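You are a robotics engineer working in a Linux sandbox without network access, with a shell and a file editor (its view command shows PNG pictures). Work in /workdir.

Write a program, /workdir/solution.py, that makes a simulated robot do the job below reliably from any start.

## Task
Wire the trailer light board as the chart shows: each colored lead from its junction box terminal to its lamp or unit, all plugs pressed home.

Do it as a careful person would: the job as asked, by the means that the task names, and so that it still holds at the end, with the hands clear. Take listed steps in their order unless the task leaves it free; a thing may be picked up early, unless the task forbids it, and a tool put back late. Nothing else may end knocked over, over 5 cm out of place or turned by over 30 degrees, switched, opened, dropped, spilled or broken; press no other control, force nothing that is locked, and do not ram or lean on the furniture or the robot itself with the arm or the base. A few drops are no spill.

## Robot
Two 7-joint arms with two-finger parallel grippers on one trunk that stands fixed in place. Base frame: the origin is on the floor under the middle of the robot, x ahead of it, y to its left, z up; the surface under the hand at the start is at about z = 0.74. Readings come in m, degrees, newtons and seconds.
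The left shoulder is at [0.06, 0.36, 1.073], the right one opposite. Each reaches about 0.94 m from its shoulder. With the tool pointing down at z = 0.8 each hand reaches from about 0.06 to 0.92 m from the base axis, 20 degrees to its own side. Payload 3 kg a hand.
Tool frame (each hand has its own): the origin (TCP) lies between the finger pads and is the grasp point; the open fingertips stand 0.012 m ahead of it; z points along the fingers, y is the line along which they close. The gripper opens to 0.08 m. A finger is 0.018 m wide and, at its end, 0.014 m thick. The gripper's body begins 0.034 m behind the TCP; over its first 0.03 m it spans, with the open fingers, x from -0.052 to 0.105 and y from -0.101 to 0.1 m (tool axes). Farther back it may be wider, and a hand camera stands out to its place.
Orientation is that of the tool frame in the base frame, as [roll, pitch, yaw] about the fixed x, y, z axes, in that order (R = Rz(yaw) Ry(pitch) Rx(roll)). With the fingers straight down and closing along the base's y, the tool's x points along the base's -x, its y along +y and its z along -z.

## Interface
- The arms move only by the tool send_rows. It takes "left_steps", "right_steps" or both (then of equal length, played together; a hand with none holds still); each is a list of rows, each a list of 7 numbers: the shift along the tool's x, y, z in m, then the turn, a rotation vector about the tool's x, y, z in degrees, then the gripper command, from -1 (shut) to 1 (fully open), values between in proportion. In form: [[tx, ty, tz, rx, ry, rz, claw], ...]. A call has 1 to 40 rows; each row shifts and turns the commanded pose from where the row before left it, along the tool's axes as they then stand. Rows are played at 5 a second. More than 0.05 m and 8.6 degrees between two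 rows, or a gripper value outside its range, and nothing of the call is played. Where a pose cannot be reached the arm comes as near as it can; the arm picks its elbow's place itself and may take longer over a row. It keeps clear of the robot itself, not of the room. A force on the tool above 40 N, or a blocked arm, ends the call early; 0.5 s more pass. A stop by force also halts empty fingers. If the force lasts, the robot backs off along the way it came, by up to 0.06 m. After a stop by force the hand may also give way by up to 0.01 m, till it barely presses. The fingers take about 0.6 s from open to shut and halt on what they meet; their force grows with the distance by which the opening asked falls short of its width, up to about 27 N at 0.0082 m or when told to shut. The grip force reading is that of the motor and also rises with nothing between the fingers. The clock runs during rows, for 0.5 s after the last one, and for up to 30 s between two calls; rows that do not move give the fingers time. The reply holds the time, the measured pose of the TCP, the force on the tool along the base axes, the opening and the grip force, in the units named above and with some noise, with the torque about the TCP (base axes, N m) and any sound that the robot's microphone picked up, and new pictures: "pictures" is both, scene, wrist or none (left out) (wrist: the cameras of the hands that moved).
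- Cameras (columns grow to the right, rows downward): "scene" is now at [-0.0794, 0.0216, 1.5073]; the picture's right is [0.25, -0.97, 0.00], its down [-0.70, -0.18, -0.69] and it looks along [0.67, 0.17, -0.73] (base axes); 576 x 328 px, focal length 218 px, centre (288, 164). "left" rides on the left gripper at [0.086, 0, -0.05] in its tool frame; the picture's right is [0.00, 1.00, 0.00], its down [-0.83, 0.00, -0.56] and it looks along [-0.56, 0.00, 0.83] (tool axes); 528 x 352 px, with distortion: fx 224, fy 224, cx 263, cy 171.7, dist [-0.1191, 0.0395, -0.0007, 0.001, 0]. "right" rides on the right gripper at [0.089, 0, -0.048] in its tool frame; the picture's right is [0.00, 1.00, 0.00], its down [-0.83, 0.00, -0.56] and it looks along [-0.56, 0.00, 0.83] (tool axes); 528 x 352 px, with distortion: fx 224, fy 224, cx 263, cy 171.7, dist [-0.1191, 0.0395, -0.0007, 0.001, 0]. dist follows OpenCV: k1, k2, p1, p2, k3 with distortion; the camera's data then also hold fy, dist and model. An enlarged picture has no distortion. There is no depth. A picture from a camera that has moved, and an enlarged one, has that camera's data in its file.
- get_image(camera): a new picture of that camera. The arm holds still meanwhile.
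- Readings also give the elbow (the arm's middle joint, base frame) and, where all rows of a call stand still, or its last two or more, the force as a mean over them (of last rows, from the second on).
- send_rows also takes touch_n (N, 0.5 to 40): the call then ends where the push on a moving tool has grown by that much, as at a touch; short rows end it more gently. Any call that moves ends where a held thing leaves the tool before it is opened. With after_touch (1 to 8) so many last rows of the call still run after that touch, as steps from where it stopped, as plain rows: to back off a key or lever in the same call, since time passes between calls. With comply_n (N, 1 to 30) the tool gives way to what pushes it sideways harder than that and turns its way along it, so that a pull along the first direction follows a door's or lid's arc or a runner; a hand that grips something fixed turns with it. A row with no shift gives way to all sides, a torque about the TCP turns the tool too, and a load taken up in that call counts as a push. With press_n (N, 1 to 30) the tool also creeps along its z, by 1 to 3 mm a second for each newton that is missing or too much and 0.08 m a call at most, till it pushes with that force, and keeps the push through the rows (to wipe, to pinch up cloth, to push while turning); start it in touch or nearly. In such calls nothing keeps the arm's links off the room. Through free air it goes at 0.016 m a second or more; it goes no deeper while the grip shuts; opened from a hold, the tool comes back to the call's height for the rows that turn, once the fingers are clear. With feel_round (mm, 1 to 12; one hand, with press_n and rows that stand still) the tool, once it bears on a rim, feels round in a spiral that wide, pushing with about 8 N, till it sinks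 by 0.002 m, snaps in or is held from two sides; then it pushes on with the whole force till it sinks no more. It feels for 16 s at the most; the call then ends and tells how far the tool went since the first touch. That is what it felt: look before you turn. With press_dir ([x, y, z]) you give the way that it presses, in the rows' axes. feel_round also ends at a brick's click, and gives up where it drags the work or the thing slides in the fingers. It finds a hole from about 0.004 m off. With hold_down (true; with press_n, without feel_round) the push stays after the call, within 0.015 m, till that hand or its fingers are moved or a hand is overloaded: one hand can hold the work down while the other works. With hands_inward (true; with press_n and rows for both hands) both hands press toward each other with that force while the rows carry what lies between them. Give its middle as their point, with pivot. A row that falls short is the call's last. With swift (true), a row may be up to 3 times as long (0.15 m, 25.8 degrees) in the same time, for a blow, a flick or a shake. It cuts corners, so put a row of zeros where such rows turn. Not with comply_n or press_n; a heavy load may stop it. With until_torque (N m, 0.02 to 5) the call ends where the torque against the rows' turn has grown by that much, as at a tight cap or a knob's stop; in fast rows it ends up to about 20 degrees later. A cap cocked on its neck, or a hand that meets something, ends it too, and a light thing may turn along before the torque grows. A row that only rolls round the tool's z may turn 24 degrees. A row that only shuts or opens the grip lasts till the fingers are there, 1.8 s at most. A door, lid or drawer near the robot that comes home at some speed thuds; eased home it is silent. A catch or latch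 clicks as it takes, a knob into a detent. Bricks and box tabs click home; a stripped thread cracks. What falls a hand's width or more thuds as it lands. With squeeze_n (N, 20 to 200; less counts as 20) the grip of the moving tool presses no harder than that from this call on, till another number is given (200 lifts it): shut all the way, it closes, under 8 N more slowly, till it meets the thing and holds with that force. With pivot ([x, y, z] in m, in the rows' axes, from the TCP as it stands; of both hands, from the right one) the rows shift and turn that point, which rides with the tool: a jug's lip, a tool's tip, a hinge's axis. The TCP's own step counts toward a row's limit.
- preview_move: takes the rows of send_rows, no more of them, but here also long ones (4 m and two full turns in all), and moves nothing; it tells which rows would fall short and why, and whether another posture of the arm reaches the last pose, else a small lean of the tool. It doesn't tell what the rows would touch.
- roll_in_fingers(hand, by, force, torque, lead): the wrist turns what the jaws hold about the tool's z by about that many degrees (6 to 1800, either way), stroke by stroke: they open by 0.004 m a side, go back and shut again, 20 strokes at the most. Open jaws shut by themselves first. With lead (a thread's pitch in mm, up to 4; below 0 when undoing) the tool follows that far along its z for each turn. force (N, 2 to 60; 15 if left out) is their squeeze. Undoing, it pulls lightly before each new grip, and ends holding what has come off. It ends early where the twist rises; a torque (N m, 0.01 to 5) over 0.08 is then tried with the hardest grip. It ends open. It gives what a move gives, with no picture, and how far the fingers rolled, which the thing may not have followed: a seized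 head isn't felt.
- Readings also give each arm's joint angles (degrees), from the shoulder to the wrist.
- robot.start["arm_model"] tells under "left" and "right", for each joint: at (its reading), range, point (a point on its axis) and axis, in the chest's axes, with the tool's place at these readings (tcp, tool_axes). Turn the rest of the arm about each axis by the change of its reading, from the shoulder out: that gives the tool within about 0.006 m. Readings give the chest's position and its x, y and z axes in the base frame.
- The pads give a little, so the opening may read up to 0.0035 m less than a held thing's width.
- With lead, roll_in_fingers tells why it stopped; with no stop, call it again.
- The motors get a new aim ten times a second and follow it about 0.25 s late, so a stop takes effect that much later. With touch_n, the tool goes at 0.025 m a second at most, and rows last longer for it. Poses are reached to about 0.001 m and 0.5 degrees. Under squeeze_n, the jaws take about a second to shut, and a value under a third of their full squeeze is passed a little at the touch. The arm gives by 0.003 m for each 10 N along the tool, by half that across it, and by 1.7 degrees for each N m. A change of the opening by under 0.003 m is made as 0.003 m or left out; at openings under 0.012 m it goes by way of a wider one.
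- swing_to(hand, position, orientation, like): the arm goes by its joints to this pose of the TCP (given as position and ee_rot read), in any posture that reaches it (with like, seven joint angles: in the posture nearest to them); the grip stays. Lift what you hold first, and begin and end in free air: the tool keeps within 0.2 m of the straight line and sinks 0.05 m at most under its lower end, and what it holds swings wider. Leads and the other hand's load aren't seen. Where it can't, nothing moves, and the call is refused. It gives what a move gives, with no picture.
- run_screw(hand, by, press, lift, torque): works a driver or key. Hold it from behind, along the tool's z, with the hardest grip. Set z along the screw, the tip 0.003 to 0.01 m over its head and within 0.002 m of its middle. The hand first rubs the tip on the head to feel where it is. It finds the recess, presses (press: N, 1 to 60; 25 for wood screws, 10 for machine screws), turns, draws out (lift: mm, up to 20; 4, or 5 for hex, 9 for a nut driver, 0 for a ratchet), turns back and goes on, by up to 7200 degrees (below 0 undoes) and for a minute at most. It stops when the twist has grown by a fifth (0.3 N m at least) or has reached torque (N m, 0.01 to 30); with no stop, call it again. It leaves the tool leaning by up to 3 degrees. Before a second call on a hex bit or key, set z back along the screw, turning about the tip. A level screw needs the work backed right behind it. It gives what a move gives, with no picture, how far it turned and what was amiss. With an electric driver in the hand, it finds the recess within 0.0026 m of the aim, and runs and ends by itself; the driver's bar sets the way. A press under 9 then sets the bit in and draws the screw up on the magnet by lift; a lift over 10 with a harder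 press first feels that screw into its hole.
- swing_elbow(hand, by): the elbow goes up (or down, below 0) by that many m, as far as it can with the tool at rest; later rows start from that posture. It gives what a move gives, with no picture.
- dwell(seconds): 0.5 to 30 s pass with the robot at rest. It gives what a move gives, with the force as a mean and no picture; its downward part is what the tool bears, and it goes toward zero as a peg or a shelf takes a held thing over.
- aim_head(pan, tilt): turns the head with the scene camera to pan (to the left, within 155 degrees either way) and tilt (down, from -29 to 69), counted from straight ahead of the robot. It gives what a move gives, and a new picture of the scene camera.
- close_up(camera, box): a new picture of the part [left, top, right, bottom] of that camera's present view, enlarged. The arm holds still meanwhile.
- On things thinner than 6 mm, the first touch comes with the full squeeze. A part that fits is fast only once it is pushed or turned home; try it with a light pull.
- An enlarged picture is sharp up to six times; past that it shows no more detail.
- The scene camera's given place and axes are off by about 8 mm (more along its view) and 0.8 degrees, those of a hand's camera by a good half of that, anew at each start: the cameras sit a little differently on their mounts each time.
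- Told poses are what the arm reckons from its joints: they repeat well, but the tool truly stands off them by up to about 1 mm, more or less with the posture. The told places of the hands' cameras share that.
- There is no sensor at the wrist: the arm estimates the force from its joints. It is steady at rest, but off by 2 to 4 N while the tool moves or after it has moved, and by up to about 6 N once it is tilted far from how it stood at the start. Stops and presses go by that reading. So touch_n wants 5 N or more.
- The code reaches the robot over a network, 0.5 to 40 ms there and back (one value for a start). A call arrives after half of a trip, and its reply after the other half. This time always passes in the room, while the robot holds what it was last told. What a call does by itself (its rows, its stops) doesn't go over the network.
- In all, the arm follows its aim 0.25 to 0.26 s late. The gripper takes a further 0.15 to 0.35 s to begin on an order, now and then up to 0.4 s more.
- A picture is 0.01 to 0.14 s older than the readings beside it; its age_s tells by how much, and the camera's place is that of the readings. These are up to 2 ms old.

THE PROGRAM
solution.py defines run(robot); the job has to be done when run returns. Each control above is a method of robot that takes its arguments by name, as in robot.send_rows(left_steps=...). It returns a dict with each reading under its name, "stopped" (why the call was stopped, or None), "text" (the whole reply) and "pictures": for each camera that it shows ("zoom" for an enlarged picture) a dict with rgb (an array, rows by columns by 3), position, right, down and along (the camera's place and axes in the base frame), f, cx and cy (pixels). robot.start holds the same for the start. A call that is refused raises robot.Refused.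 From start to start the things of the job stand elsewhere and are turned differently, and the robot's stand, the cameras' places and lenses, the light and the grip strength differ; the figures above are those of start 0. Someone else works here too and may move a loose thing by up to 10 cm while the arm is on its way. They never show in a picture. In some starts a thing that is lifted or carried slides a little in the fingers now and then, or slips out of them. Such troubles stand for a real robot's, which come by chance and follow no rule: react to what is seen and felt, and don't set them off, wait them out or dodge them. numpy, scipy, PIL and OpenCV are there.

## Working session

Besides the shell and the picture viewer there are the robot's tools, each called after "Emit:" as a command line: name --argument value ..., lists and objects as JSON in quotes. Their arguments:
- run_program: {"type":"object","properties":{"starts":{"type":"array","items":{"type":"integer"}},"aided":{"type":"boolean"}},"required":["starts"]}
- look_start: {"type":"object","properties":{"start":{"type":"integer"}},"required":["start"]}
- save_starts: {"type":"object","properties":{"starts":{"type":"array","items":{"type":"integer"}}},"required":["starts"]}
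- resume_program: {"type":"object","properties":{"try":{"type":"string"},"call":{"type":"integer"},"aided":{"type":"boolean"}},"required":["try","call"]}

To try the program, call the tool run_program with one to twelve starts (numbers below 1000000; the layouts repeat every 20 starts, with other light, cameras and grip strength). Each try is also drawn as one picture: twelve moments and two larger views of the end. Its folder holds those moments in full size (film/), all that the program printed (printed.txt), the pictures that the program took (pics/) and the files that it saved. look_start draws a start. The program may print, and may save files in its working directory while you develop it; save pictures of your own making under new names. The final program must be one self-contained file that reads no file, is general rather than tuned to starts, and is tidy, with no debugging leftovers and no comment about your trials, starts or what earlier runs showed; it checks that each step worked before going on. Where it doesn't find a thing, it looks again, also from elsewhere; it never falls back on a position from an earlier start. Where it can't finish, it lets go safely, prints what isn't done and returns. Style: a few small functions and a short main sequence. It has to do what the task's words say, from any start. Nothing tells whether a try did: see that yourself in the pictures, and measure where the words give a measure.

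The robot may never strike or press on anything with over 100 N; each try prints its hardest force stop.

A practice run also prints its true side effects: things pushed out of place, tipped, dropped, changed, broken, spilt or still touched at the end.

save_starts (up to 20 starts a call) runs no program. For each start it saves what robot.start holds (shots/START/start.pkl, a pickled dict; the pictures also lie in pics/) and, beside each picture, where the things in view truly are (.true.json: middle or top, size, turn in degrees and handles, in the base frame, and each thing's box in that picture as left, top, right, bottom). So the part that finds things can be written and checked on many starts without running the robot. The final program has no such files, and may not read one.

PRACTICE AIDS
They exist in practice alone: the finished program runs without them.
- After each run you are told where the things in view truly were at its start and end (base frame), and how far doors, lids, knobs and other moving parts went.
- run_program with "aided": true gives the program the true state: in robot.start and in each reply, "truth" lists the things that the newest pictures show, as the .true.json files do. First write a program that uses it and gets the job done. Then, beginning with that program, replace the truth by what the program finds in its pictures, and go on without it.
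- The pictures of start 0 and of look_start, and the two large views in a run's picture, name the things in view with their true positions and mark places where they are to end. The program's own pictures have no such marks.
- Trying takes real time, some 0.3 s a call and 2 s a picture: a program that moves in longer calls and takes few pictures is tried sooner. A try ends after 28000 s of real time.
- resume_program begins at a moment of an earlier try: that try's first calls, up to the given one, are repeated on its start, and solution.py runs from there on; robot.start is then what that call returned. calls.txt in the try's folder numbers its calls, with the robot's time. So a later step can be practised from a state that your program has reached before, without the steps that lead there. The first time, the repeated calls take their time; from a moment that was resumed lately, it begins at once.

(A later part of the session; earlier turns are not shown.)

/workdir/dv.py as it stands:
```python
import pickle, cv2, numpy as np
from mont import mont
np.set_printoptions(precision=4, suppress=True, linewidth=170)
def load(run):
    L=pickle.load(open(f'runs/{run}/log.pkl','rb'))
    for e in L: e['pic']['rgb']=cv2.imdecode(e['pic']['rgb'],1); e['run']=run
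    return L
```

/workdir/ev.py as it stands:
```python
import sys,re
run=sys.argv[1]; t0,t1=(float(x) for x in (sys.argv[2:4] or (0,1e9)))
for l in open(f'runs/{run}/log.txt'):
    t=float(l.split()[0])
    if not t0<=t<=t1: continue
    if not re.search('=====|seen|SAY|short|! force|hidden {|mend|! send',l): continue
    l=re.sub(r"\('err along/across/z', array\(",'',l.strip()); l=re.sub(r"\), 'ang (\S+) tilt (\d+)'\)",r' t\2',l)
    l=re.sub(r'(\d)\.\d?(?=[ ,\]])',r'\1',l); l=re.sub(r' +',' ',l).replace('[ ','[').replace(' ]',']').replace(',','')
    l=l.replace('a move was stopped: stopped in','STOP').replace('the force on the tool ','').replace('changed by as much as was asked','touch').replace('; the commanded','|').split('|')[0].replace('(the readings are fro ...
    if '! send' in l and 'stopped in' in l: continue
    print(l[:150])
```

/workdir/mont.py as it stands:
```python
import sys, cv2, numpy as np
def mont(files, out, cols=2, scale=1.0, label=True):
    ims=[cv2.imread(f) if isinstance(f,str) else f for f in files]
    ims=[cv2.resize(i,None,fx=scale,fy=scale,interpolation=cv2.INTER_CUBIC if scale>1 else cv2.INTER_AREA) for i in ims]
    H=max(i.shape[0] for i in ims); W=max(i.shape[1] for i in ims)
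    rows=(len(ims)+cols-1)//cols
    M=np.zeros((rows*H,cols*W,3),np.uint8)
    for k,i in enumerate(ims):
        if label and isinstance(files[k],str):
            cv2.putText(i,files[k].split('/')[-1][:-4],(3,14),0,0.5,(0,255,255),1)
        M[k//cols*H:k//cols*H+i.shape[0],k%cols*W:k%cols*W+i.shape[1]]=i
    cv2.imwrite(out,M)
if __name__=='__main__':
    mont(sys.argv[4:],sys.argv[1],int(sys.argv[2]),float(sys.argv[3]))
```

Emit:
run_program --starts '[144,145,146,150,151,152,153,158,141,143,148,155]' --aided true

```text
start 144: the program ran to its end; ended at 667 s after 320 calls; force stops 0; side effects: none; picture: runs/026_start144/film.png
truly, at the start (base frame, m): yellow lead middle [0.528, -0.182, 0.743]; yellow plug middle [0.488, -0.058, 0.747], turned 21.0 degrees; yellow plug middle [0.569, -0.307, 0.747], turned -166.0 degrees; white lead middle [0.53, 0.444, 0.743]; white plug middle [0.552, 0.573, 0.747], turned -9.0 degrees; white plug middle [0.507, 0.315, 0.747], turned 169.0 degrees; blue lead middle [0.516, -0.267, 0.743]; blue plug middle [0.463, -0.147, 0.747], turned 27.0 degrees; blue plug middle [0.569, -0.387, 0.747], turned -159.0 degrees; brown lead middle [0.753, 0.425, 0.743]; brown plug middle [0.713, 0.549, 0.747], turned 18.0 degrees; brown plug middle [0.792, 0.3, 0.747], turned -163.0 degrees; purple lead middle [0.711, -0.281, 0.743]; purple plug middle [0.726, -0.151, 0.747], turned -3.0 degrees; purple plug middle [0.697, -0.411, 0.747], turned 170.0 degrees; green lead middle [0.609, 0.453, 0.743]
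truly, at the end (base frame, m): yellow lead middle [0.71, 0.217, 0.829]; yellow plug middle [0.655, 0.185, 0.796], turned 11.0 degrees; yellow plug middle [0.73, 0.204, 0.797], turned -152.0 degrees; white lead middle [0.53, 0.444, 0.743]; white plug middle [0.552, 0.573, 0.747], turned -9.0 degrees; white plug middle [0.507, 0.315, 0.747], turned 169.0 degrees; blue lead middle [0.516, -0.267, 0.743]; blue plug middle [0.463, -0.147, 0.747], turned 28.0 degrees; blue plug middle [0.569, -0.387, 0.747], turned -162.0 degrees; brown lead middle [0.753, 0.425, 0.743]; brown plug middle [0.713, 0.549, 0.747], turned 18.0 degrees; brown plug middle [0.792, 0.3, 0.747], turned -163.0 degrees; purple lead middle [0.711, -0.281, 0.743]; purple plug middle [0.726, -0.151, 0.747], turned -3.0 degrees; purple plug middle [0.697, -0.411, 0.747], turned 170.0 degrees; green lead middle [0.609, 0.453, 0.743]
155 #81 INJECT drop after1 right
170 #88 the plug was not taken over
240 #117 POP
335 #161 the free yellow plug lies askew
667 #319 ye:l +++ cpu 25

start 145: the program ran to its end; ended at 384 s after 206 calls; force stops 0; side effects: none; picture: runs/026_start145/film.png
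truly, at the start (base frame, m): yellow lead middle [0.644, -0.243, 0.743]; yellow plug middle [0.638, -0.112, 0.747], turned 6.0 degrees; yellow plug middle [0.652, -0.374, 0.747], turned 180.0 degrees; white lead middle [0.48, 0.482, 0.743]; white plug middle [0.474, 0.612, 0.747], turned 3.0 degrees; white plug middle [0.486, 0.351, 0.747], turned -178.0 degrees; blue lead middle [0.512, -0.17, 0.743]; blue plug middle [0.493, -0.041, 0.747], turned 12.0 degrees; brown lead middle [0.68, 0.483, 0.743]; brown plug middle [0.672, 0.614, 0.747], turned 4.0 degrees; brown plug middle [0.687, 0.353, 0.747], turned -178.0 degrees; purple lead middle [0.73, -0.242, 0.743]; purple plug middle [0.7, -0.115, 0.747], turned 16.0 degrees; purple plug middle [0.761, -0.369, 0.747], turned -170.0 degrees; green lead middle [0.758, 0.468, 0.743]; green plug middle [0.773, 0.598, 0.747], turned -6.0 degrees
truly, at the end (base frame, m): yellow lead middle [0.646, -0.243, 0.743]; yellow plug middle [0.638, -0.112, 0.747], turned 9.0 degrees; yellow plug middle [0.652, -0.374, 0.747], turned 172.0 degrees; white lead middle [0.48, 0.482, 0.743]; white plug middle [0.474, 0.612, 0.747], turned 3.0 degrees; white plug middle [0.486, 0.351, 0.747], turned -178.0 degrees; blue lead middle [0.613, 0.199, 0.846]; blue plug middle [0.655, 0.151, 0.798], turned -104.0 degrees; blue plug middle [0.576, 0.254, 0.796], turned 34.0 degrees; brown lead middle [0.68, 0.483, 0.743]; brown plug middle [0.672, 0.614, 0.747], turned 4.0 degrees; brown plug middle [0.687, 0.353, 0.747], turned -178.0 degrees; purple lead middle [0.73, -0.242, 0.743]; purple plug middle [0.7, -0.115, 0.747], turned 16.0 degrees; purple plug middle [0.761, -0.369, 0.747], turned -170.0 degrees; green lead middle [0.758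, 0.468, 0.743]
89 #51 INJECT drop hoist right
93 #53 slipped
384 #205 bl:l ++ cpu 21

start 146: the program ran to its end; ended at 659 s after 316 calls; force stops 0; side effects: none; picture: runs/026_start146/film.png
truly, at the start (base frame, m): yellow lead middle [0.696, -0.308, 0.743]; yellow plug middle [0.693, -0.177, 0.747], turned 4.0 degrees; yellow plug middle [0.7, -0.439, 0.747], turned 178.0 degrees; white lead middle [0.562, 0.377, 0.743]; white plug middle [0.535, 0.505, 0.747], turned 12.0 degrees; white plug middle [0.588, 0.249, 0.747], turned -169.0 degrees; blue lead middle [0.557, -0.198, 0.743]; blue plug middle [0.499, -0.081, 0.747], turned 30.0 degrees; blue plug middle [0.615, -0.315, 0.747], turned -156.0 degrees; brown lead middle [0.785, 0.389, 0.743]; brown plug middle [0.804, 0.518, 0.747], turned -8.0 degrees; brown plug middle [0.765, 0.259, 0.747], turned 171.0 degrees; purple lead middle [0.813, -0.306, 0.743]; purple plug middle [0.77, -0.182, 0.747], turned 22.0 degrees; purple plug middle [0.856, -0.429, 0.747], turned -164.0 degrees; green lead middle [0.677, 0.413, 0.743]
truly, at the end (base frame, m): yellow lead middle [0.696, -0.308, 0.743]; yellow plug middle [0.693, -0.177, 0.747], turned 4.0 degrees; yellow plug middle [0.7, -0.439, 0.747], turned 178.0 degrees; white lead middle [0.562, 0.377, 0.743]; white plug middle [0.535, 0.505, 0.747], turned 12.0 degrees; white plug middle [0.588, 0.249, 0.747], turned -169.0 degrees; blue lead middle [0.666, 0.097, 0.848]; blue plug middle [0.627, 0.154, 0.798], turned 77.0 degrees; blue plug middle [0.705, 0.052, 0.798], turned -134.0 degrees; brown lead middle [0.785, 0.389, 0.743]; brown plug middle [0.804, 0.518, 0.747], turned -8.0 degrees; brown plug middle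 [0.765, 0.259, 0.747], turned 171.0 degrees; purple lead middle [0.813, -0.306, 0.743]; purple plug middle [0.77, -0.182, 0.747], turned 22.0 degrees; purple plug middle [0.856, -0.429, 0.747], turned -164.0 degrees; green lead middle [0.677, 0.413, 0.743]
169 #85 INJECT drop after1 right
184 #92 the plug was not taken over
258 #121 POP
659 #315 bl:l +++ cpu 24

start 150: the program ran to its end; ended at 651 s after 319 calls; force stops 0; side effects: none; picture: runs/026_start150/film.png
truly, at the start (base frame, m): yellow lead middle [0.698, -0.299, 0.743]; yellow plug middle [0.703, -0.169, 0.747], turned 1.0 degrees; yellow plug middle [0.693, -0.43, 0.747], turned 174.0 degrees; white lead middle [0.55, 0.39, 0.743]; white plug middle [0.573, 0.519, 0.747], turned -9.0 degrees; white plug middle [0.527, 0.261, 0.747], turned 169.0 degrees; blue lead middle [0.636, -0.327, 0.743]; blue plug middle [0.652, -0.198, 0.747], turned -4.0 degrees; blue plug middle [0.621, -0.457, 0.747], turned 171.0 degrees; brown lead middle [0.855, 0.268, 0.743]; brown plug middle [0.851, 0.399, 0.747], turned 3.0 degrees; brown plug middle [0.859, 0.137, 0.747], turned -179.0 degrees; purple lead middle [0.749, -0.344, 0.743]; purple plug middle [0.764, -0.214, 0.747], turned -3.0 degrees; purple plug middle [0.735, -0.474, 0.747], turned 170.0 degrees; green lead middle [0.602, 0.371, 0.743]
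truly, at the end (base frame, m): yellow lead middle [0.698, -0.299, 0.743]; yellow plug middle [0.703, -0.169, 0.747], turned 1.0 degrees; yellow plug middle [0.693, -0.43, 0.747], turned 174.0 degrees; white lead middle [0.55, 0.39, 0.743]; white plug middle [0.573, 0.519, 0.747], turned -9.0 degrees; white plug middle [0.527, 0.261, 0.747], turned 169.0 degrees; blue lead middle [0.636, -0.327, 0.743]; blue plug middle [0.652, -0.198, 0.747], turned -4.0 degrees; blue plug middle [0.621, -0.457, 0.747], turned 171.0 degrees; brown lead middle [0.753, 0.056, 0.821]; brown plug middle [0.78, 0.054, 0.797], turned 89.0 degrees; brown plug middle [0.705, 0.01, 0.797], turned -173.0 degrees; purple lead middle [0.749, -0.344, 0.743]; purple plug middle [0.764, -0.214, 0.747], turned -3.0 degrees; purple plug middle [0.735, -0.474, 0.747], turned 170.0 degrees; green lead middle [0.602, 0.371, 0.743]
241 #122 INJECT drop after1 right
256 #129 the plug was not taken over
327 #158 POP
651 #318 br:l +++ cpu 34

start 151: the program ran to its end; ended at 390 s after 210 calls; force stops 0; side effects: none; picture: runs/026_start151/film.png
truly, at the start (base frame, m): yellow lead middle [0.815, -0.161, 0.743]; yellow plug middle [0.816, -0.031, 0.747], turned 3.0 degrees; yellow plug middle [0.815, -0.292, 0.747], turned 176.0 degrees; white lead middle [0.56, 0.408, 0.743]; white plug middle [0.593, 0.535, 0.747], turned -14.0 degrees; white plug middle [0.526, 0.282, 0.747], turned 164.0 degrees; blue lead middle [0.648, -0.148, 0.743]; blue plug middle [0.687, -0.024, 0.747], turned -14.0 degrees; blue plug middle [0.609, -0.273, 0.747], turned 160.0 degrees; brown lead middle [0.838, 0.537, 0.743]; brown plug middle [0.812, 0.665, 0.747], turned 12.0 degrees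; brown plug middle [0.863, 0.409, 0.747], turned -169.0 degrees; purple lead middle [0.757, -0.146, 0.743]; purple plug middle [0.754, -0.015, 0.747], turned 4.0 degrees; purple plug middle [0.76, -0.277, 0.747], turned 178.0 degrees; green lead middle [0.642, 0.511, 0.743]
truly, at the end (base frame, m): yellow lead middle [0.815, -0.161, 0.743]; yellow plug middle [0.816, -0.031, 0.747], turned 3.0 degrees; yellow plug middle [0.815, -0.292, 0.747], turned 176.0 degrees; white lead middle [0.56, 0.408, 0.743]; white plug middle [0.593, 0.535, 0.747], turned -14.0 degrees; white plug middle [0.526, 0.282, 0.747], turned 164.0 degrees; blue lead middle [0.715, 0.26, 0.849]; blue plug middle [0.676, 0.304, 0.797], turned 126.0 degrees; blue plug middle [0.755, 0.202, 0.797], turned -177.0 degrees; brown lead middle [0.838, 0.537, 0.743]; brown plug middle [0.812, 0.665, 0.747], turned 12.0 degrees; brown plug middle [0.863, 0.409, 0.747], turned -169.0 degrees; purple lead middle [0.757, -0.146, 0.743]; purple plug middle [0.754, -0.015, 0.747], turned 4.0 degrees; purple plug middle [0.76, -0.277, 0.747], turned 178.0 degrees; green lead middle [0.642, 0.511, 0.743]
83 #51 INJECT drop hoist right
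86 #53 slipped
390 #209 bl:l ++ cpu 21

start 152: the program ran to its end; ended at 961 s after 464 calls; force stops 0; side effects: none; picture: runs/026_start152/film.png
truly, at the start (base frame, m): yellow lead middle [0.643, -0.264, 0.743]; yellow plug middle [0.649, -0.133, 0.747], turned 0.0 degrees; yellow plug middle [0.637, -0.394, 0.747], turned 174.0 degrees; white lead middle [0.471, 0.394, 0.743]; white plug middle [0.427, 0.517, 0.747], turned 21.0 degrees; white plug middle [0.516, 0.271, 0.747], turned -161.0 degrees; blue lead middle [0.591, -0.284, 0.743]; blue plug middle [0.587, -0.154, 0.747], turned 5.0 degrees; blue plug middle [0.596, -0.415, 0.747], turned 179.0 degrees; brown lead middle [0.726, 0.423, 0.743]; brown plug middle [0.717, 0.553, 0.747], turned 5.0 degrees; brown plug middle [0.735, 0.293, 0.747], turned -177.0 degrees; purple lead middle [0.7, -0.253, 0.743]; purple plug middle [0.726, -0.125, 0.747], turned -8.0 degrees; purple plug middle [0.674, -0.381, 0.747], turned 165.0 degrees; green lead middle [0.531, 0.427, 0.743]
truly, at the end (base frame, m): yellow lead middle [0.643, -0.264, 0.743]; yellow plug middle [0.649, -0.133, 0.747], turned 0.0 degrees; yellow plug middle [0.637, -0.394, 0.747], turned 174.0 degrees; white lead middle [0.471, 0.394, 0.743]; white plug middle [0.427, 0.517, 0.747], turned 21.0 degrees; white plug middle [0.516, 0.271, 0.747], turned -161.0 degrees; blue lead middle [0.591, -0.284, 0.743]; blue plug middle [0.587, -0.154, 0.747], turned 5.0 degrees; blue plug middle [0.596, -0.415, 0.747], turned 179.0 degrees; brown lead middle [0.714, 0.094, 0.822]; brown plug middle [0.729, 0.105, 0.797], turned 153.0 degrees; brown plug middle [0.656, 0.06, 0.798], turned -158.0 degrees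; purple lead middle [0.7, -0.253, 0.743]; purple plug middle [0.726, -0.125, 0.747], turned -8.0 degrees; purple plug middle [0.674, -0.381, 0.747], turned 165.0 degrees; green lead middle [0.531, 0.427, 0.743]
216 #105 INJECT drop carryG right
219 #107 slipped
572 #276 the left hand is caught
636 #306 POP
961 #463 br:l +++ cpu 43

start 153: the program ran to its end; ended at 701 s after 332 calls; force stops 0; side effects: none; picture: runs/026_start153/film.png
truly, at the start (base frame, m): yellow lead middle [0.8, -0.156, 0.743]; yellow plug middle [0.805, -0.026, 0.747], turned 1.0 degrees; yellow plug middle [0.796, -0.287, 0.747], turned 175.0 degrees; white lead middle [0.529, 0.434, 0.743]; white plug middle [0.543, 0.564, 0.747], turned -6.0 degrees; white plug middle [0.513, 0.304, 0.747], turned 173.0 degrees; blue lead middle [0.549, -0.059, 0.743]; blue plug middle [0.516, 0.068, 0.747], turned 18.0 degrees; blue plug middle [0.582, -0.185, 0.747], turned -168.0 degrees; brown lead middle [0.777, 0.551, 0.743]; brown plug middle [0.8, 0.68, 0.747], turned -9.0 degrees; brown plug middle [0.753, 0.422, 0.747], turned 169.0 degrees; purple lead middle [0.677, -0.174, 0.743]; purple plug middle [0.728, -0.054, 0.747], turned -20.0 degrees; purple plug middle [0.627, -0.295, 0.747], turned 154.0 degrees; green lead middle [0.574, 0.466, 0.743]
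truly, at the end (base frame, m): yellow lead middle [0.8, -0.156, 0.743]; yellow plug middle [0.805, -0.026, 0.747], turned 1.0 degrees; yellow plug middle [0.796, -0.287, 0.747], turned 175.0 degrees; white lead middle [0.529, 0.434, 0.743]; white plug middle [0.543, 0.564, 0.747], turned -6.0 degrees; white plug middle [0.513, 0.304, 0.747], turned 173.0 degrees; blue lead middle [0.666, 0.251, 0.849]; blue plug middle [0.625, 0.304, 0.797], turned 83.0 degrees; blue plug middle [0.705, 0.202, 0.796], turned -11.0 degrees; brown lead middle [0.777, 0.551, 0.743]; brown plug middle [0.8, 0.68, 0.747], turned -9.0 degrees; brown plug middle [0.753, 0.422, 0.747], turned 169.0 degrees; purple lead middle [0.677, -0.174, 0.743]; purple plug middle [0.728, -0.054, 0.747], turned -20.0 degrees; purple plug middle [0.627, -0.295, 0.747], turned 154.0 degrees; green lead middle [0.574, 0.466, 0.743]
146 #69 INJECT drop carryI left
149 #71 slipped
371 #172 the free blue plug lies askew
700 #331 bl:l ++ cpu 29

start 158: the program ran to its end; ended at 462 s after 225 calls; force stops 0; side effects: none; picture: runs/026_start158/film.png
truly, at the start (base frame, m): yellow lead middle [0.649, -0.18, 0.743]; yellow plug middle [0.647, -0.049, 0.747], turned 4.0 degrees; yellow plug middle [0.651, -0.311, 0.747], turned 177.0 degrees; white lead middle [0.5, 0.492, 0.743]; white plug middle [0.525, 0.62, 0.747], turned -11.0 degrees; white plug middle [0.474, 0.363, 0.747], turned 168.0 degrees; blue lead middle [0.503, -0.098, 0.743]; blue plug middle [0.46, 0.025, 0.747], turned 22.0 degrees; brown lead middle [0.805, 0.504, 0.743]; brown plug middle [0.832, 0.632, 0.747], turned -11.0 degrees; brown plug middle [0.777, 0.376, 0.747], turned 167.0 degrees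; purple lead middle [0.736, -0.17, 0.743]; purple plug middle [0.753, -0.04, 0.747], turned -4.0 degrees; purple plug middle [0.721, -0.3, 0.747], turned 169.0 degrees; green lead middle [0.563, 0.547, 0.743]; green plug middle [0.562, 0.677, 0.747], turned 1.0 degrees
truly, at the end (base frame, m): yellow lead middle [0.649, -0.18, 0.743]; yellow plug middle [0.647, -0.049, 0.747], turned 4.0 degrees; yellow plug middle [0.651, -0.311, 0.747], turned 177.0 degrees; white lead middle [0.493, 0.49, 0.743]; white plug middle [0.525, 0.617, 0.747], turned -10.0 degrees; white plug middle [0.472, 0.361, 0.747], turned 173.0 degrees; blue lead middle [0.606, 0.255, 0.837]; blue plug middle [0.575, 0.304, 0.797], turned -80.0 degrees; blue plug middle [0.655, 0.202, 0.797], turned 42.0 degrees; brown lead middle [0.805, 0.504, 0.743]; brown plug middle [0.832, 0.632, 0.747], turned -11.0 degrees; brown plug middle [0.777, 0.376, 0.747], turned 167.0 degrees; purple lead middle [0.736, -0.17, 0.743]; purple plug middle [0.753, -0.04, 0.747], turned -4.0 degrees; purple plug middle [0.721, -0.3, 0.747], turned 169.0 degrees; green lead middle [0.563, 0.547, 0.743]
137 #68 INJECT drop carryI left
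141 #70 slipped
462 #224 bl:l ++ cpu 22

start 141: the program ran to its end; ended at 766 s after 366 calls; force stops 0; side effects: none; picture: runs/026_start141/film.png
truly, at the start (base frame, m): yellow lead middle [0.515, -0.341, 0.743]; yellow plug middle [0.526, -0.211, 0.747], turned -2.0 degrees; yellow plug middle [0.504, -0.472, 0.747], turned 172.0 degrees; white lead middle [0.562, 0.306, 0.743]; white plug middle [0.547, 0.436, 0.747], turned 7.0 degrees; white plug middle [0.576, 0.176, 0.747], turned -174.0 degrees; blue lead middle [0.56, -0.357, 0.743]; blue plug middle [0.568, -0.227, 0.747], turned 0.0 degrees; blue plug middle [0.552, -0.488, 0.747], turned 174.0 degrees; brown lead middle [0.765, 0.251, 0.743]; brown plug middle [0.72, 0.373, 0.747], turned 21.0 degrees; brown plug middle [0.81, 0.128, 0.747], turned -160.0 degrees; purple lead middle [0.78, -0.378, 0.743]; purple plug middle [0.752, -0.251, 0.747], turned 15.0 degrees; purple plug middle [0.808, -0.506, 0.747], turned -171.0 degrees; green lead middle [0.637, 0.354, 0.743]
truly, at the end (base frame, m): yellow lead middle [0.515, -0.341, 0.743]; yellow plug middle [0.526, -0.211, 0.747], turned -2.0 degrees; yellow plug middle [0.504, -0.472, 0.747], turned 172.0 degrees; white lead middle [0.562, 0.306, 0.743]; white plug middle [0.547, 0.436, 0.747], turned 7.0 degrees; white plug middle [0.576, 0.176, 0.747], turned -174.0 degrees; blue lead middle [0.56, -0.357, 0.743]; blue plug middle [0.568, -0.227, 0.747], turned 0.0 degrees; blue plug middle [0.552, -0.488, 0.747], turned 174.0 degrees; brown lead middle [0.713, -0.05, 0.845]; brown plug middle [0.655, -0.041, 0.796], turned -50.0 degrees; brown plug middle [0.73, 0.004, 0.797], turned 60.0 degrees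; purple lead middle [0.78, -0.378, 0.743]; purple plug middle [0.752, -0.251, 0.747], turned 15.0 degrees; purple plug middle [0.808, -0.506, 0.747], turned -171.0 degrees; green lead middle [0.637, 0.354, 0.743]
189 #95 INJECT drop lamp right
194 #98 the plug did not go home in LICENSE LAMP
242 #117 POP
424 #203 a move was stopped: stopped in row 29 (left hand): the held thing left the tool; the commanded pose is now the measured one
766 #365 br:r +++ cpu 28

start 143: the program ran to its end; ended at 464 s after 245 calls; force stops 0; side effects: none; picture: runs/026_start143/film.png
truly, at the start (base frame, m): yellow lead middle [0.65, -0.319, 0.743]; yellow plug middle [0.653, -0.189, 0.747], turned 2.0 degrees; yellow plug middle [0.647, -0.45, 0.747], turned 175.0 degrees; white lead middle [0.544, 0.348, 0.743]; white plug middle [0.592, 0.469, 0.747], turned -21.0 degrees; white plug middle [0.494, 0.227, 0.747], turned 157.0 degrees; blue lead middle [0.508, -0.325, 0.743]; blue plug middle [0.477, -0.198, 0.747], turned 17.0 degrees; blue plug middle [0.54, -0.452, 0.747], turned -169.0 degrees; brown lead middle [0.72, 0.405, 0.743]; brown plug middle [0.708, 0.535, 0.747], turned 6.0 degrees; brown plug middle [0.731, 0.274, 0.747], turned -176.0 degrees; purple lead middle [0.697, -0.318, 0.743]; purple plug middle [0.711, -0.188, 0.747], turned -3.0 degrees; purple plug middle [0.685, -0.448, 0.747], turned 171.0 degrees; green lead middle [0.64, 0.398, 0.743]
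truly, at the end (base frame, m): yellow lead middle [0.65, -0.319, 0.743]; yellow plug middle [0.653, -0.189, 0.747], turned 2.0 degrees; yellow plug middle [0.647, -0.45, 0.747], turned 175.0 degrees; white lead middle [0.544, 0.348, 0.743]; white plug middle [0.592, 0.469, 0.747], turned -21.0 degrees; white plug middle [0.494, 0.227, 0.747], turned 157.0 degrees; blue lead middle [0.611, 0.096, 0.848]; blue plug middle [0.576, 0.155, 0.796], turned -80.0 degrees; blue plug middle [0.655, 0.052, 0.797], turned 6.0 degrees; brown lead middle [0.72, 0.405, 0.743]; brown plug middle [0.708, 0.535, 0.747], turned 6.0 degrees; brown plug middle [0.731, 0.274, 0.747], turned -176.0 degrees; purple lead middle [0.697, -0.318, 0.743]; purple plug middle [0.711, -0.188, 0.747], turned -3.0 degrees; purple plug middle [0.685, -0.448, 0.747], turned 171.0 degrees; green lead middle [0.64, 0.398, 0.743]
87 #50 INJECT drop top right
90 #52 slipped
464 #244 bl:l ++ cpu 24

start 148: the program ran to its end; ended at 583 s after 273 calls; force stops 0; side effects: none; picture: runs/026_start148/film.png
truly, at the start (base frame, m): yellow lead middle [0.686, -0.285, 0.743]; yellow plug middle [0.729, -0.162, 0.747], turned -16.0 degrees; yellow plug middle [0.644, -0.409, 0.747], turned 158.0 degrees; white lead middle [0.555, 0.444, 0.743]; white plug middle [0.542, 0.574, 0.747], turned 6.0 degrees; white plug middle [0.568, 0.314, 0.747], turned -175.0 degrees; blue lead middle [0.495, -0.21, 0.743]; blue plug middle [0.457, -0.085, 0.747], turned 20.0 degrees; blue plug middle [0.532, -0.336, 0.747], turned -166.0 degrees; brown lead middle [0.683, 0.425, 0.743]; brown plug middle [0.68, 0.555, 0.747], turned 2.0 degrees; brown plug middle [0.686, 0.294, 0.747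], turned -179.0 degrees; purple lead middle [0.787, -0.269, 0.743]; purple plug middle [0.81, -0.14, 0.747], turned -7.0 degrees; purple plug middle [0.764, -0.398, 0.747], turned 166.0 degrees; green lead middle [0.617, 0.429, 0.743]
truly, at the end (base frame, m): yellow lead middle [0.686, -0.285, 0.743]; yellow plug middle [0.729, -0.162, 0.747], turned -16.0 degrees; yellow plug middle [0.644, -0.409, 0.747], turned 158.0 degrees; white lead middle [0.555, 0.444, 0.743]; white plug middle [0.542, 0.574, 0.747], turned 6.0 degrees; white plug middle [0.568, 0.314, 0.747], turned -175.0 degrees; blue lead middle [0.615, 0.149, 0.837]; blue plug middle [0.655, 0.101, 0.796], turned 13.0 degrees; blue plug middle [0.576, 0.204, 0.796], turned -155.0 degrees; brown lead middle [0.683, 0.425, 0.743]; brown plug middle [0.68, 0.555, 0.747], turned 2.0 degrees; brown plug middle [0.686, 0.294, 0.747], turned -179.0 degrees; purple lead middle [0.787, -0.269, 0.743]; purple plug middle [0.81, -0.14, 0.747], turned -7.0 degrees; purple plug middle [0.764, -0.398, 0.747], turned 166.0 degrees; green lead middle [0.617, 0.429, 0.743]
139 #67 INJECT drop carryG right
143 #69 slipped
252 #115 the blue plug is not where it was expected
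582 #272 bl:l ++ cpu 24

start 155: the program ran to its end; ended at 854 s after 404 calls; force stops 0; side effects: none; picture: runs/026_start155/film.png
truly, at the start (base frame, m): yellow lead middle [0.516, -0.308, 0.743]; yellow plug middle [0.503, -0.178, 0.747], turned 9.0 degrees; yellow plug middle [0.529, -0.438, 0.747], turned -178.0 degrees; white lead middle [0.485, 0.3, 0.743]; white plug middle [0.513, 0.428, 0.747], turned -12.0 degrees; white plug middle [0.456, 0.173, 0.747], turned 167.0 degrees; blue lead middle [0.491, -0.23, 0.744]; blue plug middle [0.466, -0.102, 0.747], turned 12.0 degrees; blue plug middle [0.515, -0.359, 0.747], turned -159.0 degrees; brown lead middle [0.73, 0.397, 0.743]; brown plug middle [0.711, 0.526, 0.747], turned 9.0 degrees; brown plug middle [0.747, 0.267, 0.747], turned -173.0 degrees; purple lead middle [0.698, -0.305, 0.743]; purple plug middle [0.695, -0.174, 0.747], turned 4.0 degrees; purple plug middle [0.701, -0.436, 0.747], turned 178.0 degrees; green lead middle [0.603, 0.412, 0.743]
truly, at the end (base frame, m): yellow lead middle [0.516, -0.308, 0.743]; yellow plug middle [0.503, -0.178, 0.747], turned 9.0 degrees; yellow plug middle [0.529, -0.438, 0.747], turned -178.0 degrees; white lead middle [0.625, 0.048, 0.849]; white plug middle [0.576, 0.053, 0.798], turned 15.0 degrees; white plug middle [0.655, 0.093, 0.796], turned 157.0 degrees; blue lead middle [0.491, -0.23, 0.744]; blue plug middle [0.466, -0.102, 0.747], turned 11.0 degrees; blue plug middle [0.515, -0.359, 0.747], turned -159.0 degrees; brown lead middle [0.73, 0.397, 0.743]; brown plug middle [0.711, 0.526, 0.747], turned 9.0 degrees; brown plug middle [0.747, 0.267, 0.747], turned -173.0 degrees; purple lead middle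 [0.698, -0.305, 0.743]; purple plug middle [0.695, -0.174, 0.747], turned 4.0 degrees; purple plug middle [0.701, -0.436, 0.747], turned 178.0 degrees; green lead middle [0.603, 0.412, 0.743]
194 #95 INJECT drop lamp right
200 #98 the plug did not go home in GROUND BLOCK
247 #117 POP
410 #198 the free white plug lies askew
511 #243 the free white plug lies askew
854 #403 wh:l +++ cpu 31
```

```bash
cd /workdir; python3 ev.py 026_start141 380 480; echo ------; python3 ev.py 026_start152 500 680
```

```text
407 #198 seen laid [275 29 747] dir 8 [2 -2 0] t90
411 #200 seen near [274 32 747] dir -162 [-1 0 0] t90
424 #203 ! short left [-3 34 -1] [3 9 24 159 -18 12 -44]
424 #203 ! short right [-44 61 0] [48 10 -1 155 0 13 14]
424 #203 SAY STOP row 29 (left hand): the held thing left the tool
------
516 #245 seen laid [428 63 747] dir -113 [-1  0 0] t90
519 #247 seen near [427 64 747] dir -114 [-1 -0 0] t90
551 #265 ! short left [-2 -0 -72] [0 37 26 104 -8 37 -61]
557 #268 ! short left [-0 0 -73] [3 39 26 100 -8 38 -58]
564 #271 ! short left [-0 -0 -58] [-0 31 28 112 -7 35 -61]
570 #274 ! short left [-13 -0 -93] [1 42 25 99 -9 37 -62]
572 #276 SAY the left hand is caught
573 #277 ! short left [-3 0 -117] [1 41 25 99 -9 39 -62]
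574 #278 ! force left [-11 0 -23] [666 61 858]
574 #278 ! force right [7 5 -0] [616 -56 912]
574 #278 ! short left [-5 0 -10] [0 39 26 100 -8 40 -62]
576 #279 ! force left [-11 0 -22] [666 61 858]
576 #279 ! force right [7 5 -0] [616 -56 912]
577 #280 ! force left [-4 0 -8] [668 46 856]
577 #280 ! short left [-5 19 -103] [2 40 25 98 -9 41 -60]
578 #281 ! force left [-9 3 -18] [665 46 862]
580 #282 ! force left [-9 3 -18] [665 46 863]
582 #283 ! short left [1 -0 -87] [0 34 27 106 -7 39 -60]
586 #286 ! short left [-53 -4 -91] [1 37 26 103 -9 39 -61]
589 #289 ! short left [177 -332 -135] [-8 17 26 124 2 38 -51]
617 #301 mend
636 #306 SAY POP
636 #306 ! send_rows None ['heard: pop']
```

```bash
cd /workdir; awk '$1>=385 && $1<=440' runs/026_start141/log.txt | cut -c1-260; echo ------; awk '$1>=519 && $1<=660' runs/026_start152/log.txt | cut -c1-330; cat t_pics.py; ls runs/026_start152 runs/026_start152/film
```

```text
388 #192 take_free_end 
391 #193 lay 
407 #198   seen laid [275.5  29.8 747.7] dir 8 ('err along/across/z', array([ 2.1, -2.5,  0.7]), 'ang -13 tilt 90')
407 #198 pick 
411 #200   seen near [274.4  32.2 747.7] dir -162 ('err along/across/z', array([-1.4,  0.3,  0.7]), 'ang -3 tilt 90')
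424 #203   ! send_rows stopped in row 29 (left hand): the held thing left the tool; the commanded pose is now the measured one ['stopped in row 29 (left hand): the held thing left the tool; the commanded pose is now the measured one']
424 #203   ! short left [-3.3 34.6 -1. ] [  3.3   9.4  24.  159.9 -18.6  12.2 -44.8]
424 #203   ! short right [-44.6  61.5   0. ] [ 48.6  10.9  -1.7 155.4   0.2  13.7  14.7]
424 #203   TROUBLE in straighten a move was stopped: stopped in row 29 (left hand): the held thing left the tool; the commanded pose is now the measured one
424 #203 SAY a move was stopped: stopped in row 29 (left hand): the held thing left the tool; the commanded pose is now the measured one
424 #203 clear_hands 
426 #204 retreat 
436 #207 hoist 
------
519 #247   seen near [427.8  64.5 747. ] dir -114 ('err along/across/z', array([-1.3, -0.8,  0. ]), 'ang -1 tilt 90')
526 #249 carry 
531 #250 insert left TAIL
533 #252   held: tip-nominal [-0.2 -0.   0.8] ('true centre off (tool x,y; up)', array([-0.2, -0.3, -0.6]), 'tilt', 0) open 12.9 grip 33.4
545 #263   press [0.5 -0.6 0.8][1 1 2] [0.5 -0.4 0.5][3 -1 3] [0.6 -0.3 -0.3][2 -1 6] [0.5 0.1 -0.7][3 -2 8] [0.3 -0.1 -1. ][5 -1 9] [-0.3 0.7 -2.3][7 -1 10] [-0.3 0.6 -2.5][7 -1 13] [0.2 0.7 -3.5][4 0 15] [0.2 0.6 -3.9][2 1 18] [0.5 0.5 -7.7][1 2 14]SNAP [0.7 0.4 -7.7][0 3 8]
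548 #264 retreat 
551 #265   ! send_rows stopped in row 14 (left hand): the force on the tool changed by as much as was asked; the commanded pose now lies on the row's line, as far along as the tool got ["stopped in row 14 (left hand): the force on the tool changed by as much as was asked; the commanded pose now lies on the row's line, as far alo
551 #265   ! short left [ -2.   -0.9 -72.4] [  0.5  37.2  26.7 104.8  -8.4  37.3 -61.8]
557 #268   ! send_rows stopped in row 13 (left hand): the force on the tool changed by as much as was asked; the commanded pose now lies on the row's line, as far along as the tool got ["stopped in row 13 (left hand): the force on the tool changed by as much as was asked; the commanded pose now lies on the row's line, as far alo
557 #268   ! short left [ -0.    0.6 -73.1] [  3.8  39.8  26.4 100.6  -8.6  38.5 -58.9]
564 #271   ! send_rows stopped in row 20 (left hand): the force on the tool changed by as much as was asked; the commanded pose now lies on the row's line, as far along as the tool got ["stopped in row 20 (left hand): the force on the tool changed by as much as was asked; the commanded pose now lies on the row's line, as far alo
564 #271   ! short left [ -0.1  -0.4 -58.3] [ -0.9  31.5  28.6 112.3  -7.1  35.4 -61. ]
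570 #274   ! send_rows stopped in row 15 (left hand): the force on the tool changed by as much as was asked; the commanded pose now lies on the row's line, as far along as the tool got ["stopped in row 15 (left hand): the force on the tool changed by as much as was asked; the commanded pose now lies on the row's line, as far alo
570 #274   ! short left [-13.8  -0.8 -93.4] [  1.5  42.4  25.4  99.3  -9.6  37.5 -62.5]
572 #276   TROUBLE in retreat the left hand is caught
572 #276 SAY the left hand is caught
572 #276 clear_hands 
572 #276 retreat 
573 #277   ! send_rows stopped in row 4 (left hand): the force on the tool changed by as much as was asked; the commanded pose now lies on the row's line, as far along as the tool got ["stopped in row 4 (left hand): the force on the tool changed by as much as was asked; the commanded pose now lies on the row's line, as far along
573 #277   ! short left [  -3.     0.1 -117.2] [  1.4  41.6  25.6  99.4  -9.3  39.3 -62.2]
574 #278   ! force left [-11.    0.  -23.1] [666.   61.6 858.5]
574 #278   ! force right [ 7.1  5.6 -0.4] [616.6 -56.4 912.7]
574 #278   ! short left [ -5.5   0.  -10.9] [  0.9  39.3  26.3 100.5  -8.7  40.9 -62.1]
576 #279   ! force left [-11.    0.  -22.7] [666.1  61.5 858.8]
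576 #279   ! force right [ 7.2  5.6 -0.4] [616.6 -56.4 912.8]
577 #280   ! send_rows stopped in row 6 (left hand): the force on the tool changed by as much as was asked; the commanded pose now lies on the row's line, as far along as the tool got ["stopped in row 6 (left hand): the force on the tool changed by as much as was asked; the commanded pose now lies on the row's line, as far along
577 #280   ! force left [-4.4  0.4 -8.7] [668.9  46.3 856.3]
577 #280   ! short left [  -5.8   19.8 -103.1] [  2.9  40.8  25.7  98.3  -9.4  41.2 -60.4]
578 #281   ! force left [ -9.2   3.5 -18.6] [665.6  46.9 862.7]
580 #282   ! force left [ -9.2   3.3 -18.4] [665.6  46.6 863. ]
582 #283   ! send_rows stopped in row 10 (left hand): the force on the tool changed by as much as was asked; the commanded pose now lies on the row's line, as far along as the tool got ["stopped in row 10 (left hand): the force on the tool changed by as much as was asked; the commanded pose now lies on the row's line, as far alo
582 #283   ! short left [  1.9  -0.3 -87.7] [  0.1  34.7  27.4 106.3  -7.7  39.5 -60.8]
586 #286   ! send_rows stopped in row 6 (left hand): the force on the tool changed by as much as was asked; the commanded pose now lies on the row's line, as far along as the tool got ["stopped in row 6 (left hand): the force on the tool changed by as much as was asked; the commanded pose now lies on the row's line, as far along
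586 #286   ! short left [-53.3  -4.8 -91.8] [  1.1  37.   26.6 103.3  -9.   39.3 -61.6]
588 #288   TROUBLE in retreat the left hand is caught
589 #289   ! send_rows stopped in row 4 (right hand): the held thing left the tool; the commanded pose is now the measured one ['stopped in row 4 (right hand): the held thing left the tool; the commanded pose is now the measured one']
589 #289   ! short left [ 177.4 -332.3 -135.4] [ -8.4  17.3  26.7 124.    2.2  38.8 -51.6]
591 #290 retreat 
617 #301 inspect: hidden set()
617 #301 mend 
636 #306 SAY POP
636 #306   ! send_rows None ['heard: pop']
636 #306 clear_hands 
638 #308 hoist 
645 #309 lay 
660 #313 retreat 
import sys
from dv import *
# usage: RUN:t[:tag] ...
ims=[]; C={}
for a in sys.argv[1:]:
    run,t,*tag=a.split(':'); run=run if '_' in run else '020_start'+run
    L=C[run]=C.get(run) or load(run)
    e=min([e for e in L if e['tag'] in (tag or ('near','laid'))],key=lambda e:abs(e['t']-float(t)))
    I=e['pic']['rgb'][:,:,::-1].copy(); cv2.putText(I,'%s %s %d'%(run[-2:],e['tag'],e['t']),(4,24),0,0.8,(0,0,255),2); ims.append(I)
mont(ims,'view/a.png',4,0.7)
runs/026_start152:
calls.txt
film
film.png
log.pkl
log.txt
pics
printed.txt
solution.py

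runs/026_start152/film:
00_0s.png
01_36s.png
02_60s.png
03_123s.png
04_165s.png
05_242s.png
06_303s.png
07_424s.png
08_531s.png
09_731s.png
10_856s.png
11_961s.png
```

View /workdir/runs/026_start152/film.png

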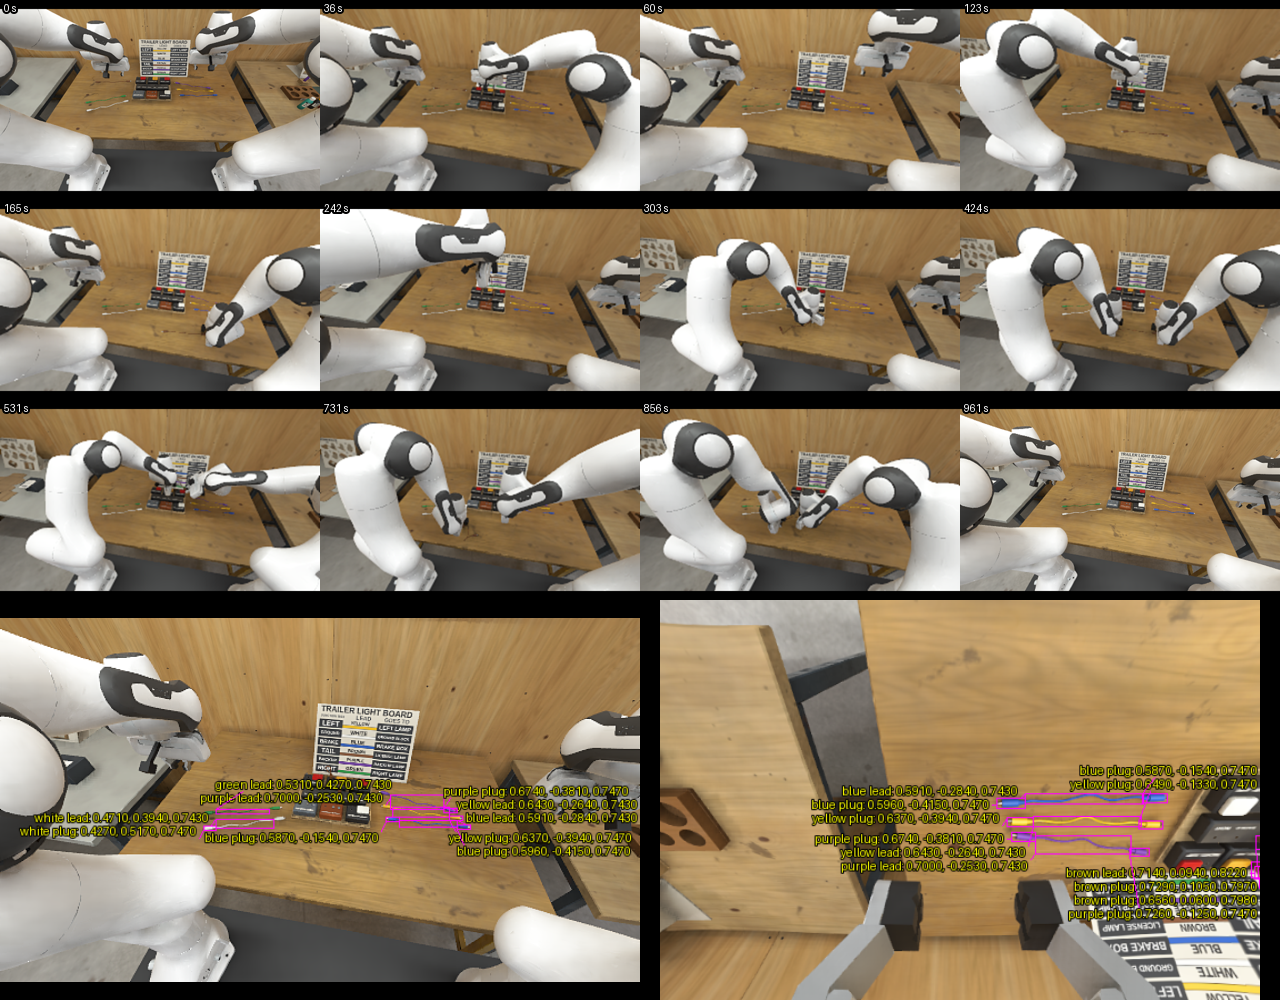

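```bash
cd /workdir; cat dv.py; ls shots | tr '\n' ' '; ls runs | grep -E '^02[3-6]' | tr '\n' ' '; ls runs/026_start152/pics | head -5;  ls runs/026_start152/pics | tail -3
```

```text
import pickle, cv2, numpy as np
from mont import mont
np.set_printoptions(precision=4, suppress=True, linewidth=170)
def load(run):
    L=pickle.load(open(f'runs/{run}/log.pkl','rb'))
    for e in L: e['pic']['rgb']=cv2.imdecode(e['pic']['rgb'],1); e['run']=run
    return L
0 1 10 11 12 13 14 15 16 17 18 19 2 3 4 5 6 7 8 9 023_start100019 023_start1015 023_start2014 023_start220000 023_start3017 023_start330001 023_start40011 023_start50007 023_start600008 023_start7009 023_start812 023_start91016 024_start100 024_start101 024_start107 024_start108 024_start109 024_start111 024_start112 024_start114 024_start115 024_start116 024_start117 024_start119 025_start120 025_start121 025_start122 025_start123 025_start127 025_start128 025_start129 025_start134 025_start135 025_start136 025_start137 025_start139 026_start141 026_start143 026_start144 026_start145 026_start146 026_start148 026_start150 026_start151 026_start152 026_start153 026_start155 026_start158 000_left.json
000_left.png
000_right.json
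000_right.png
000_scene.json
511_zoom.png
514_zoom.json
514_zoom.png
```

```bash
cd /workdir; cat > t_chart.py <<'EOF'
import glob, re, cv2, numpy as np
from mont import mont
by={}
for d in sorted(glob.glob('runs/02[3-6]_start*')):
    by[int(d.split('start')[1])%20]=d
ims=[]
for k in sorted(by):
    f=sorted(glob.glob(by[k]+'/pics/*_zoom.png'),key=lambda f:int(re.findall(r'(\d+)_zoom',f)[0]))[-1]
    I=cv2.imread(f); cv2.putText(I,str(k),(4,24),0,0.9,(0,0,255),2); ims.append(I)
print(len(ims),ims[0].shape)
mont(ims,'view/a.png',4,0.75)
EOF
python3 t_chart.py
```

```text
20 (328, 576, 3)
```

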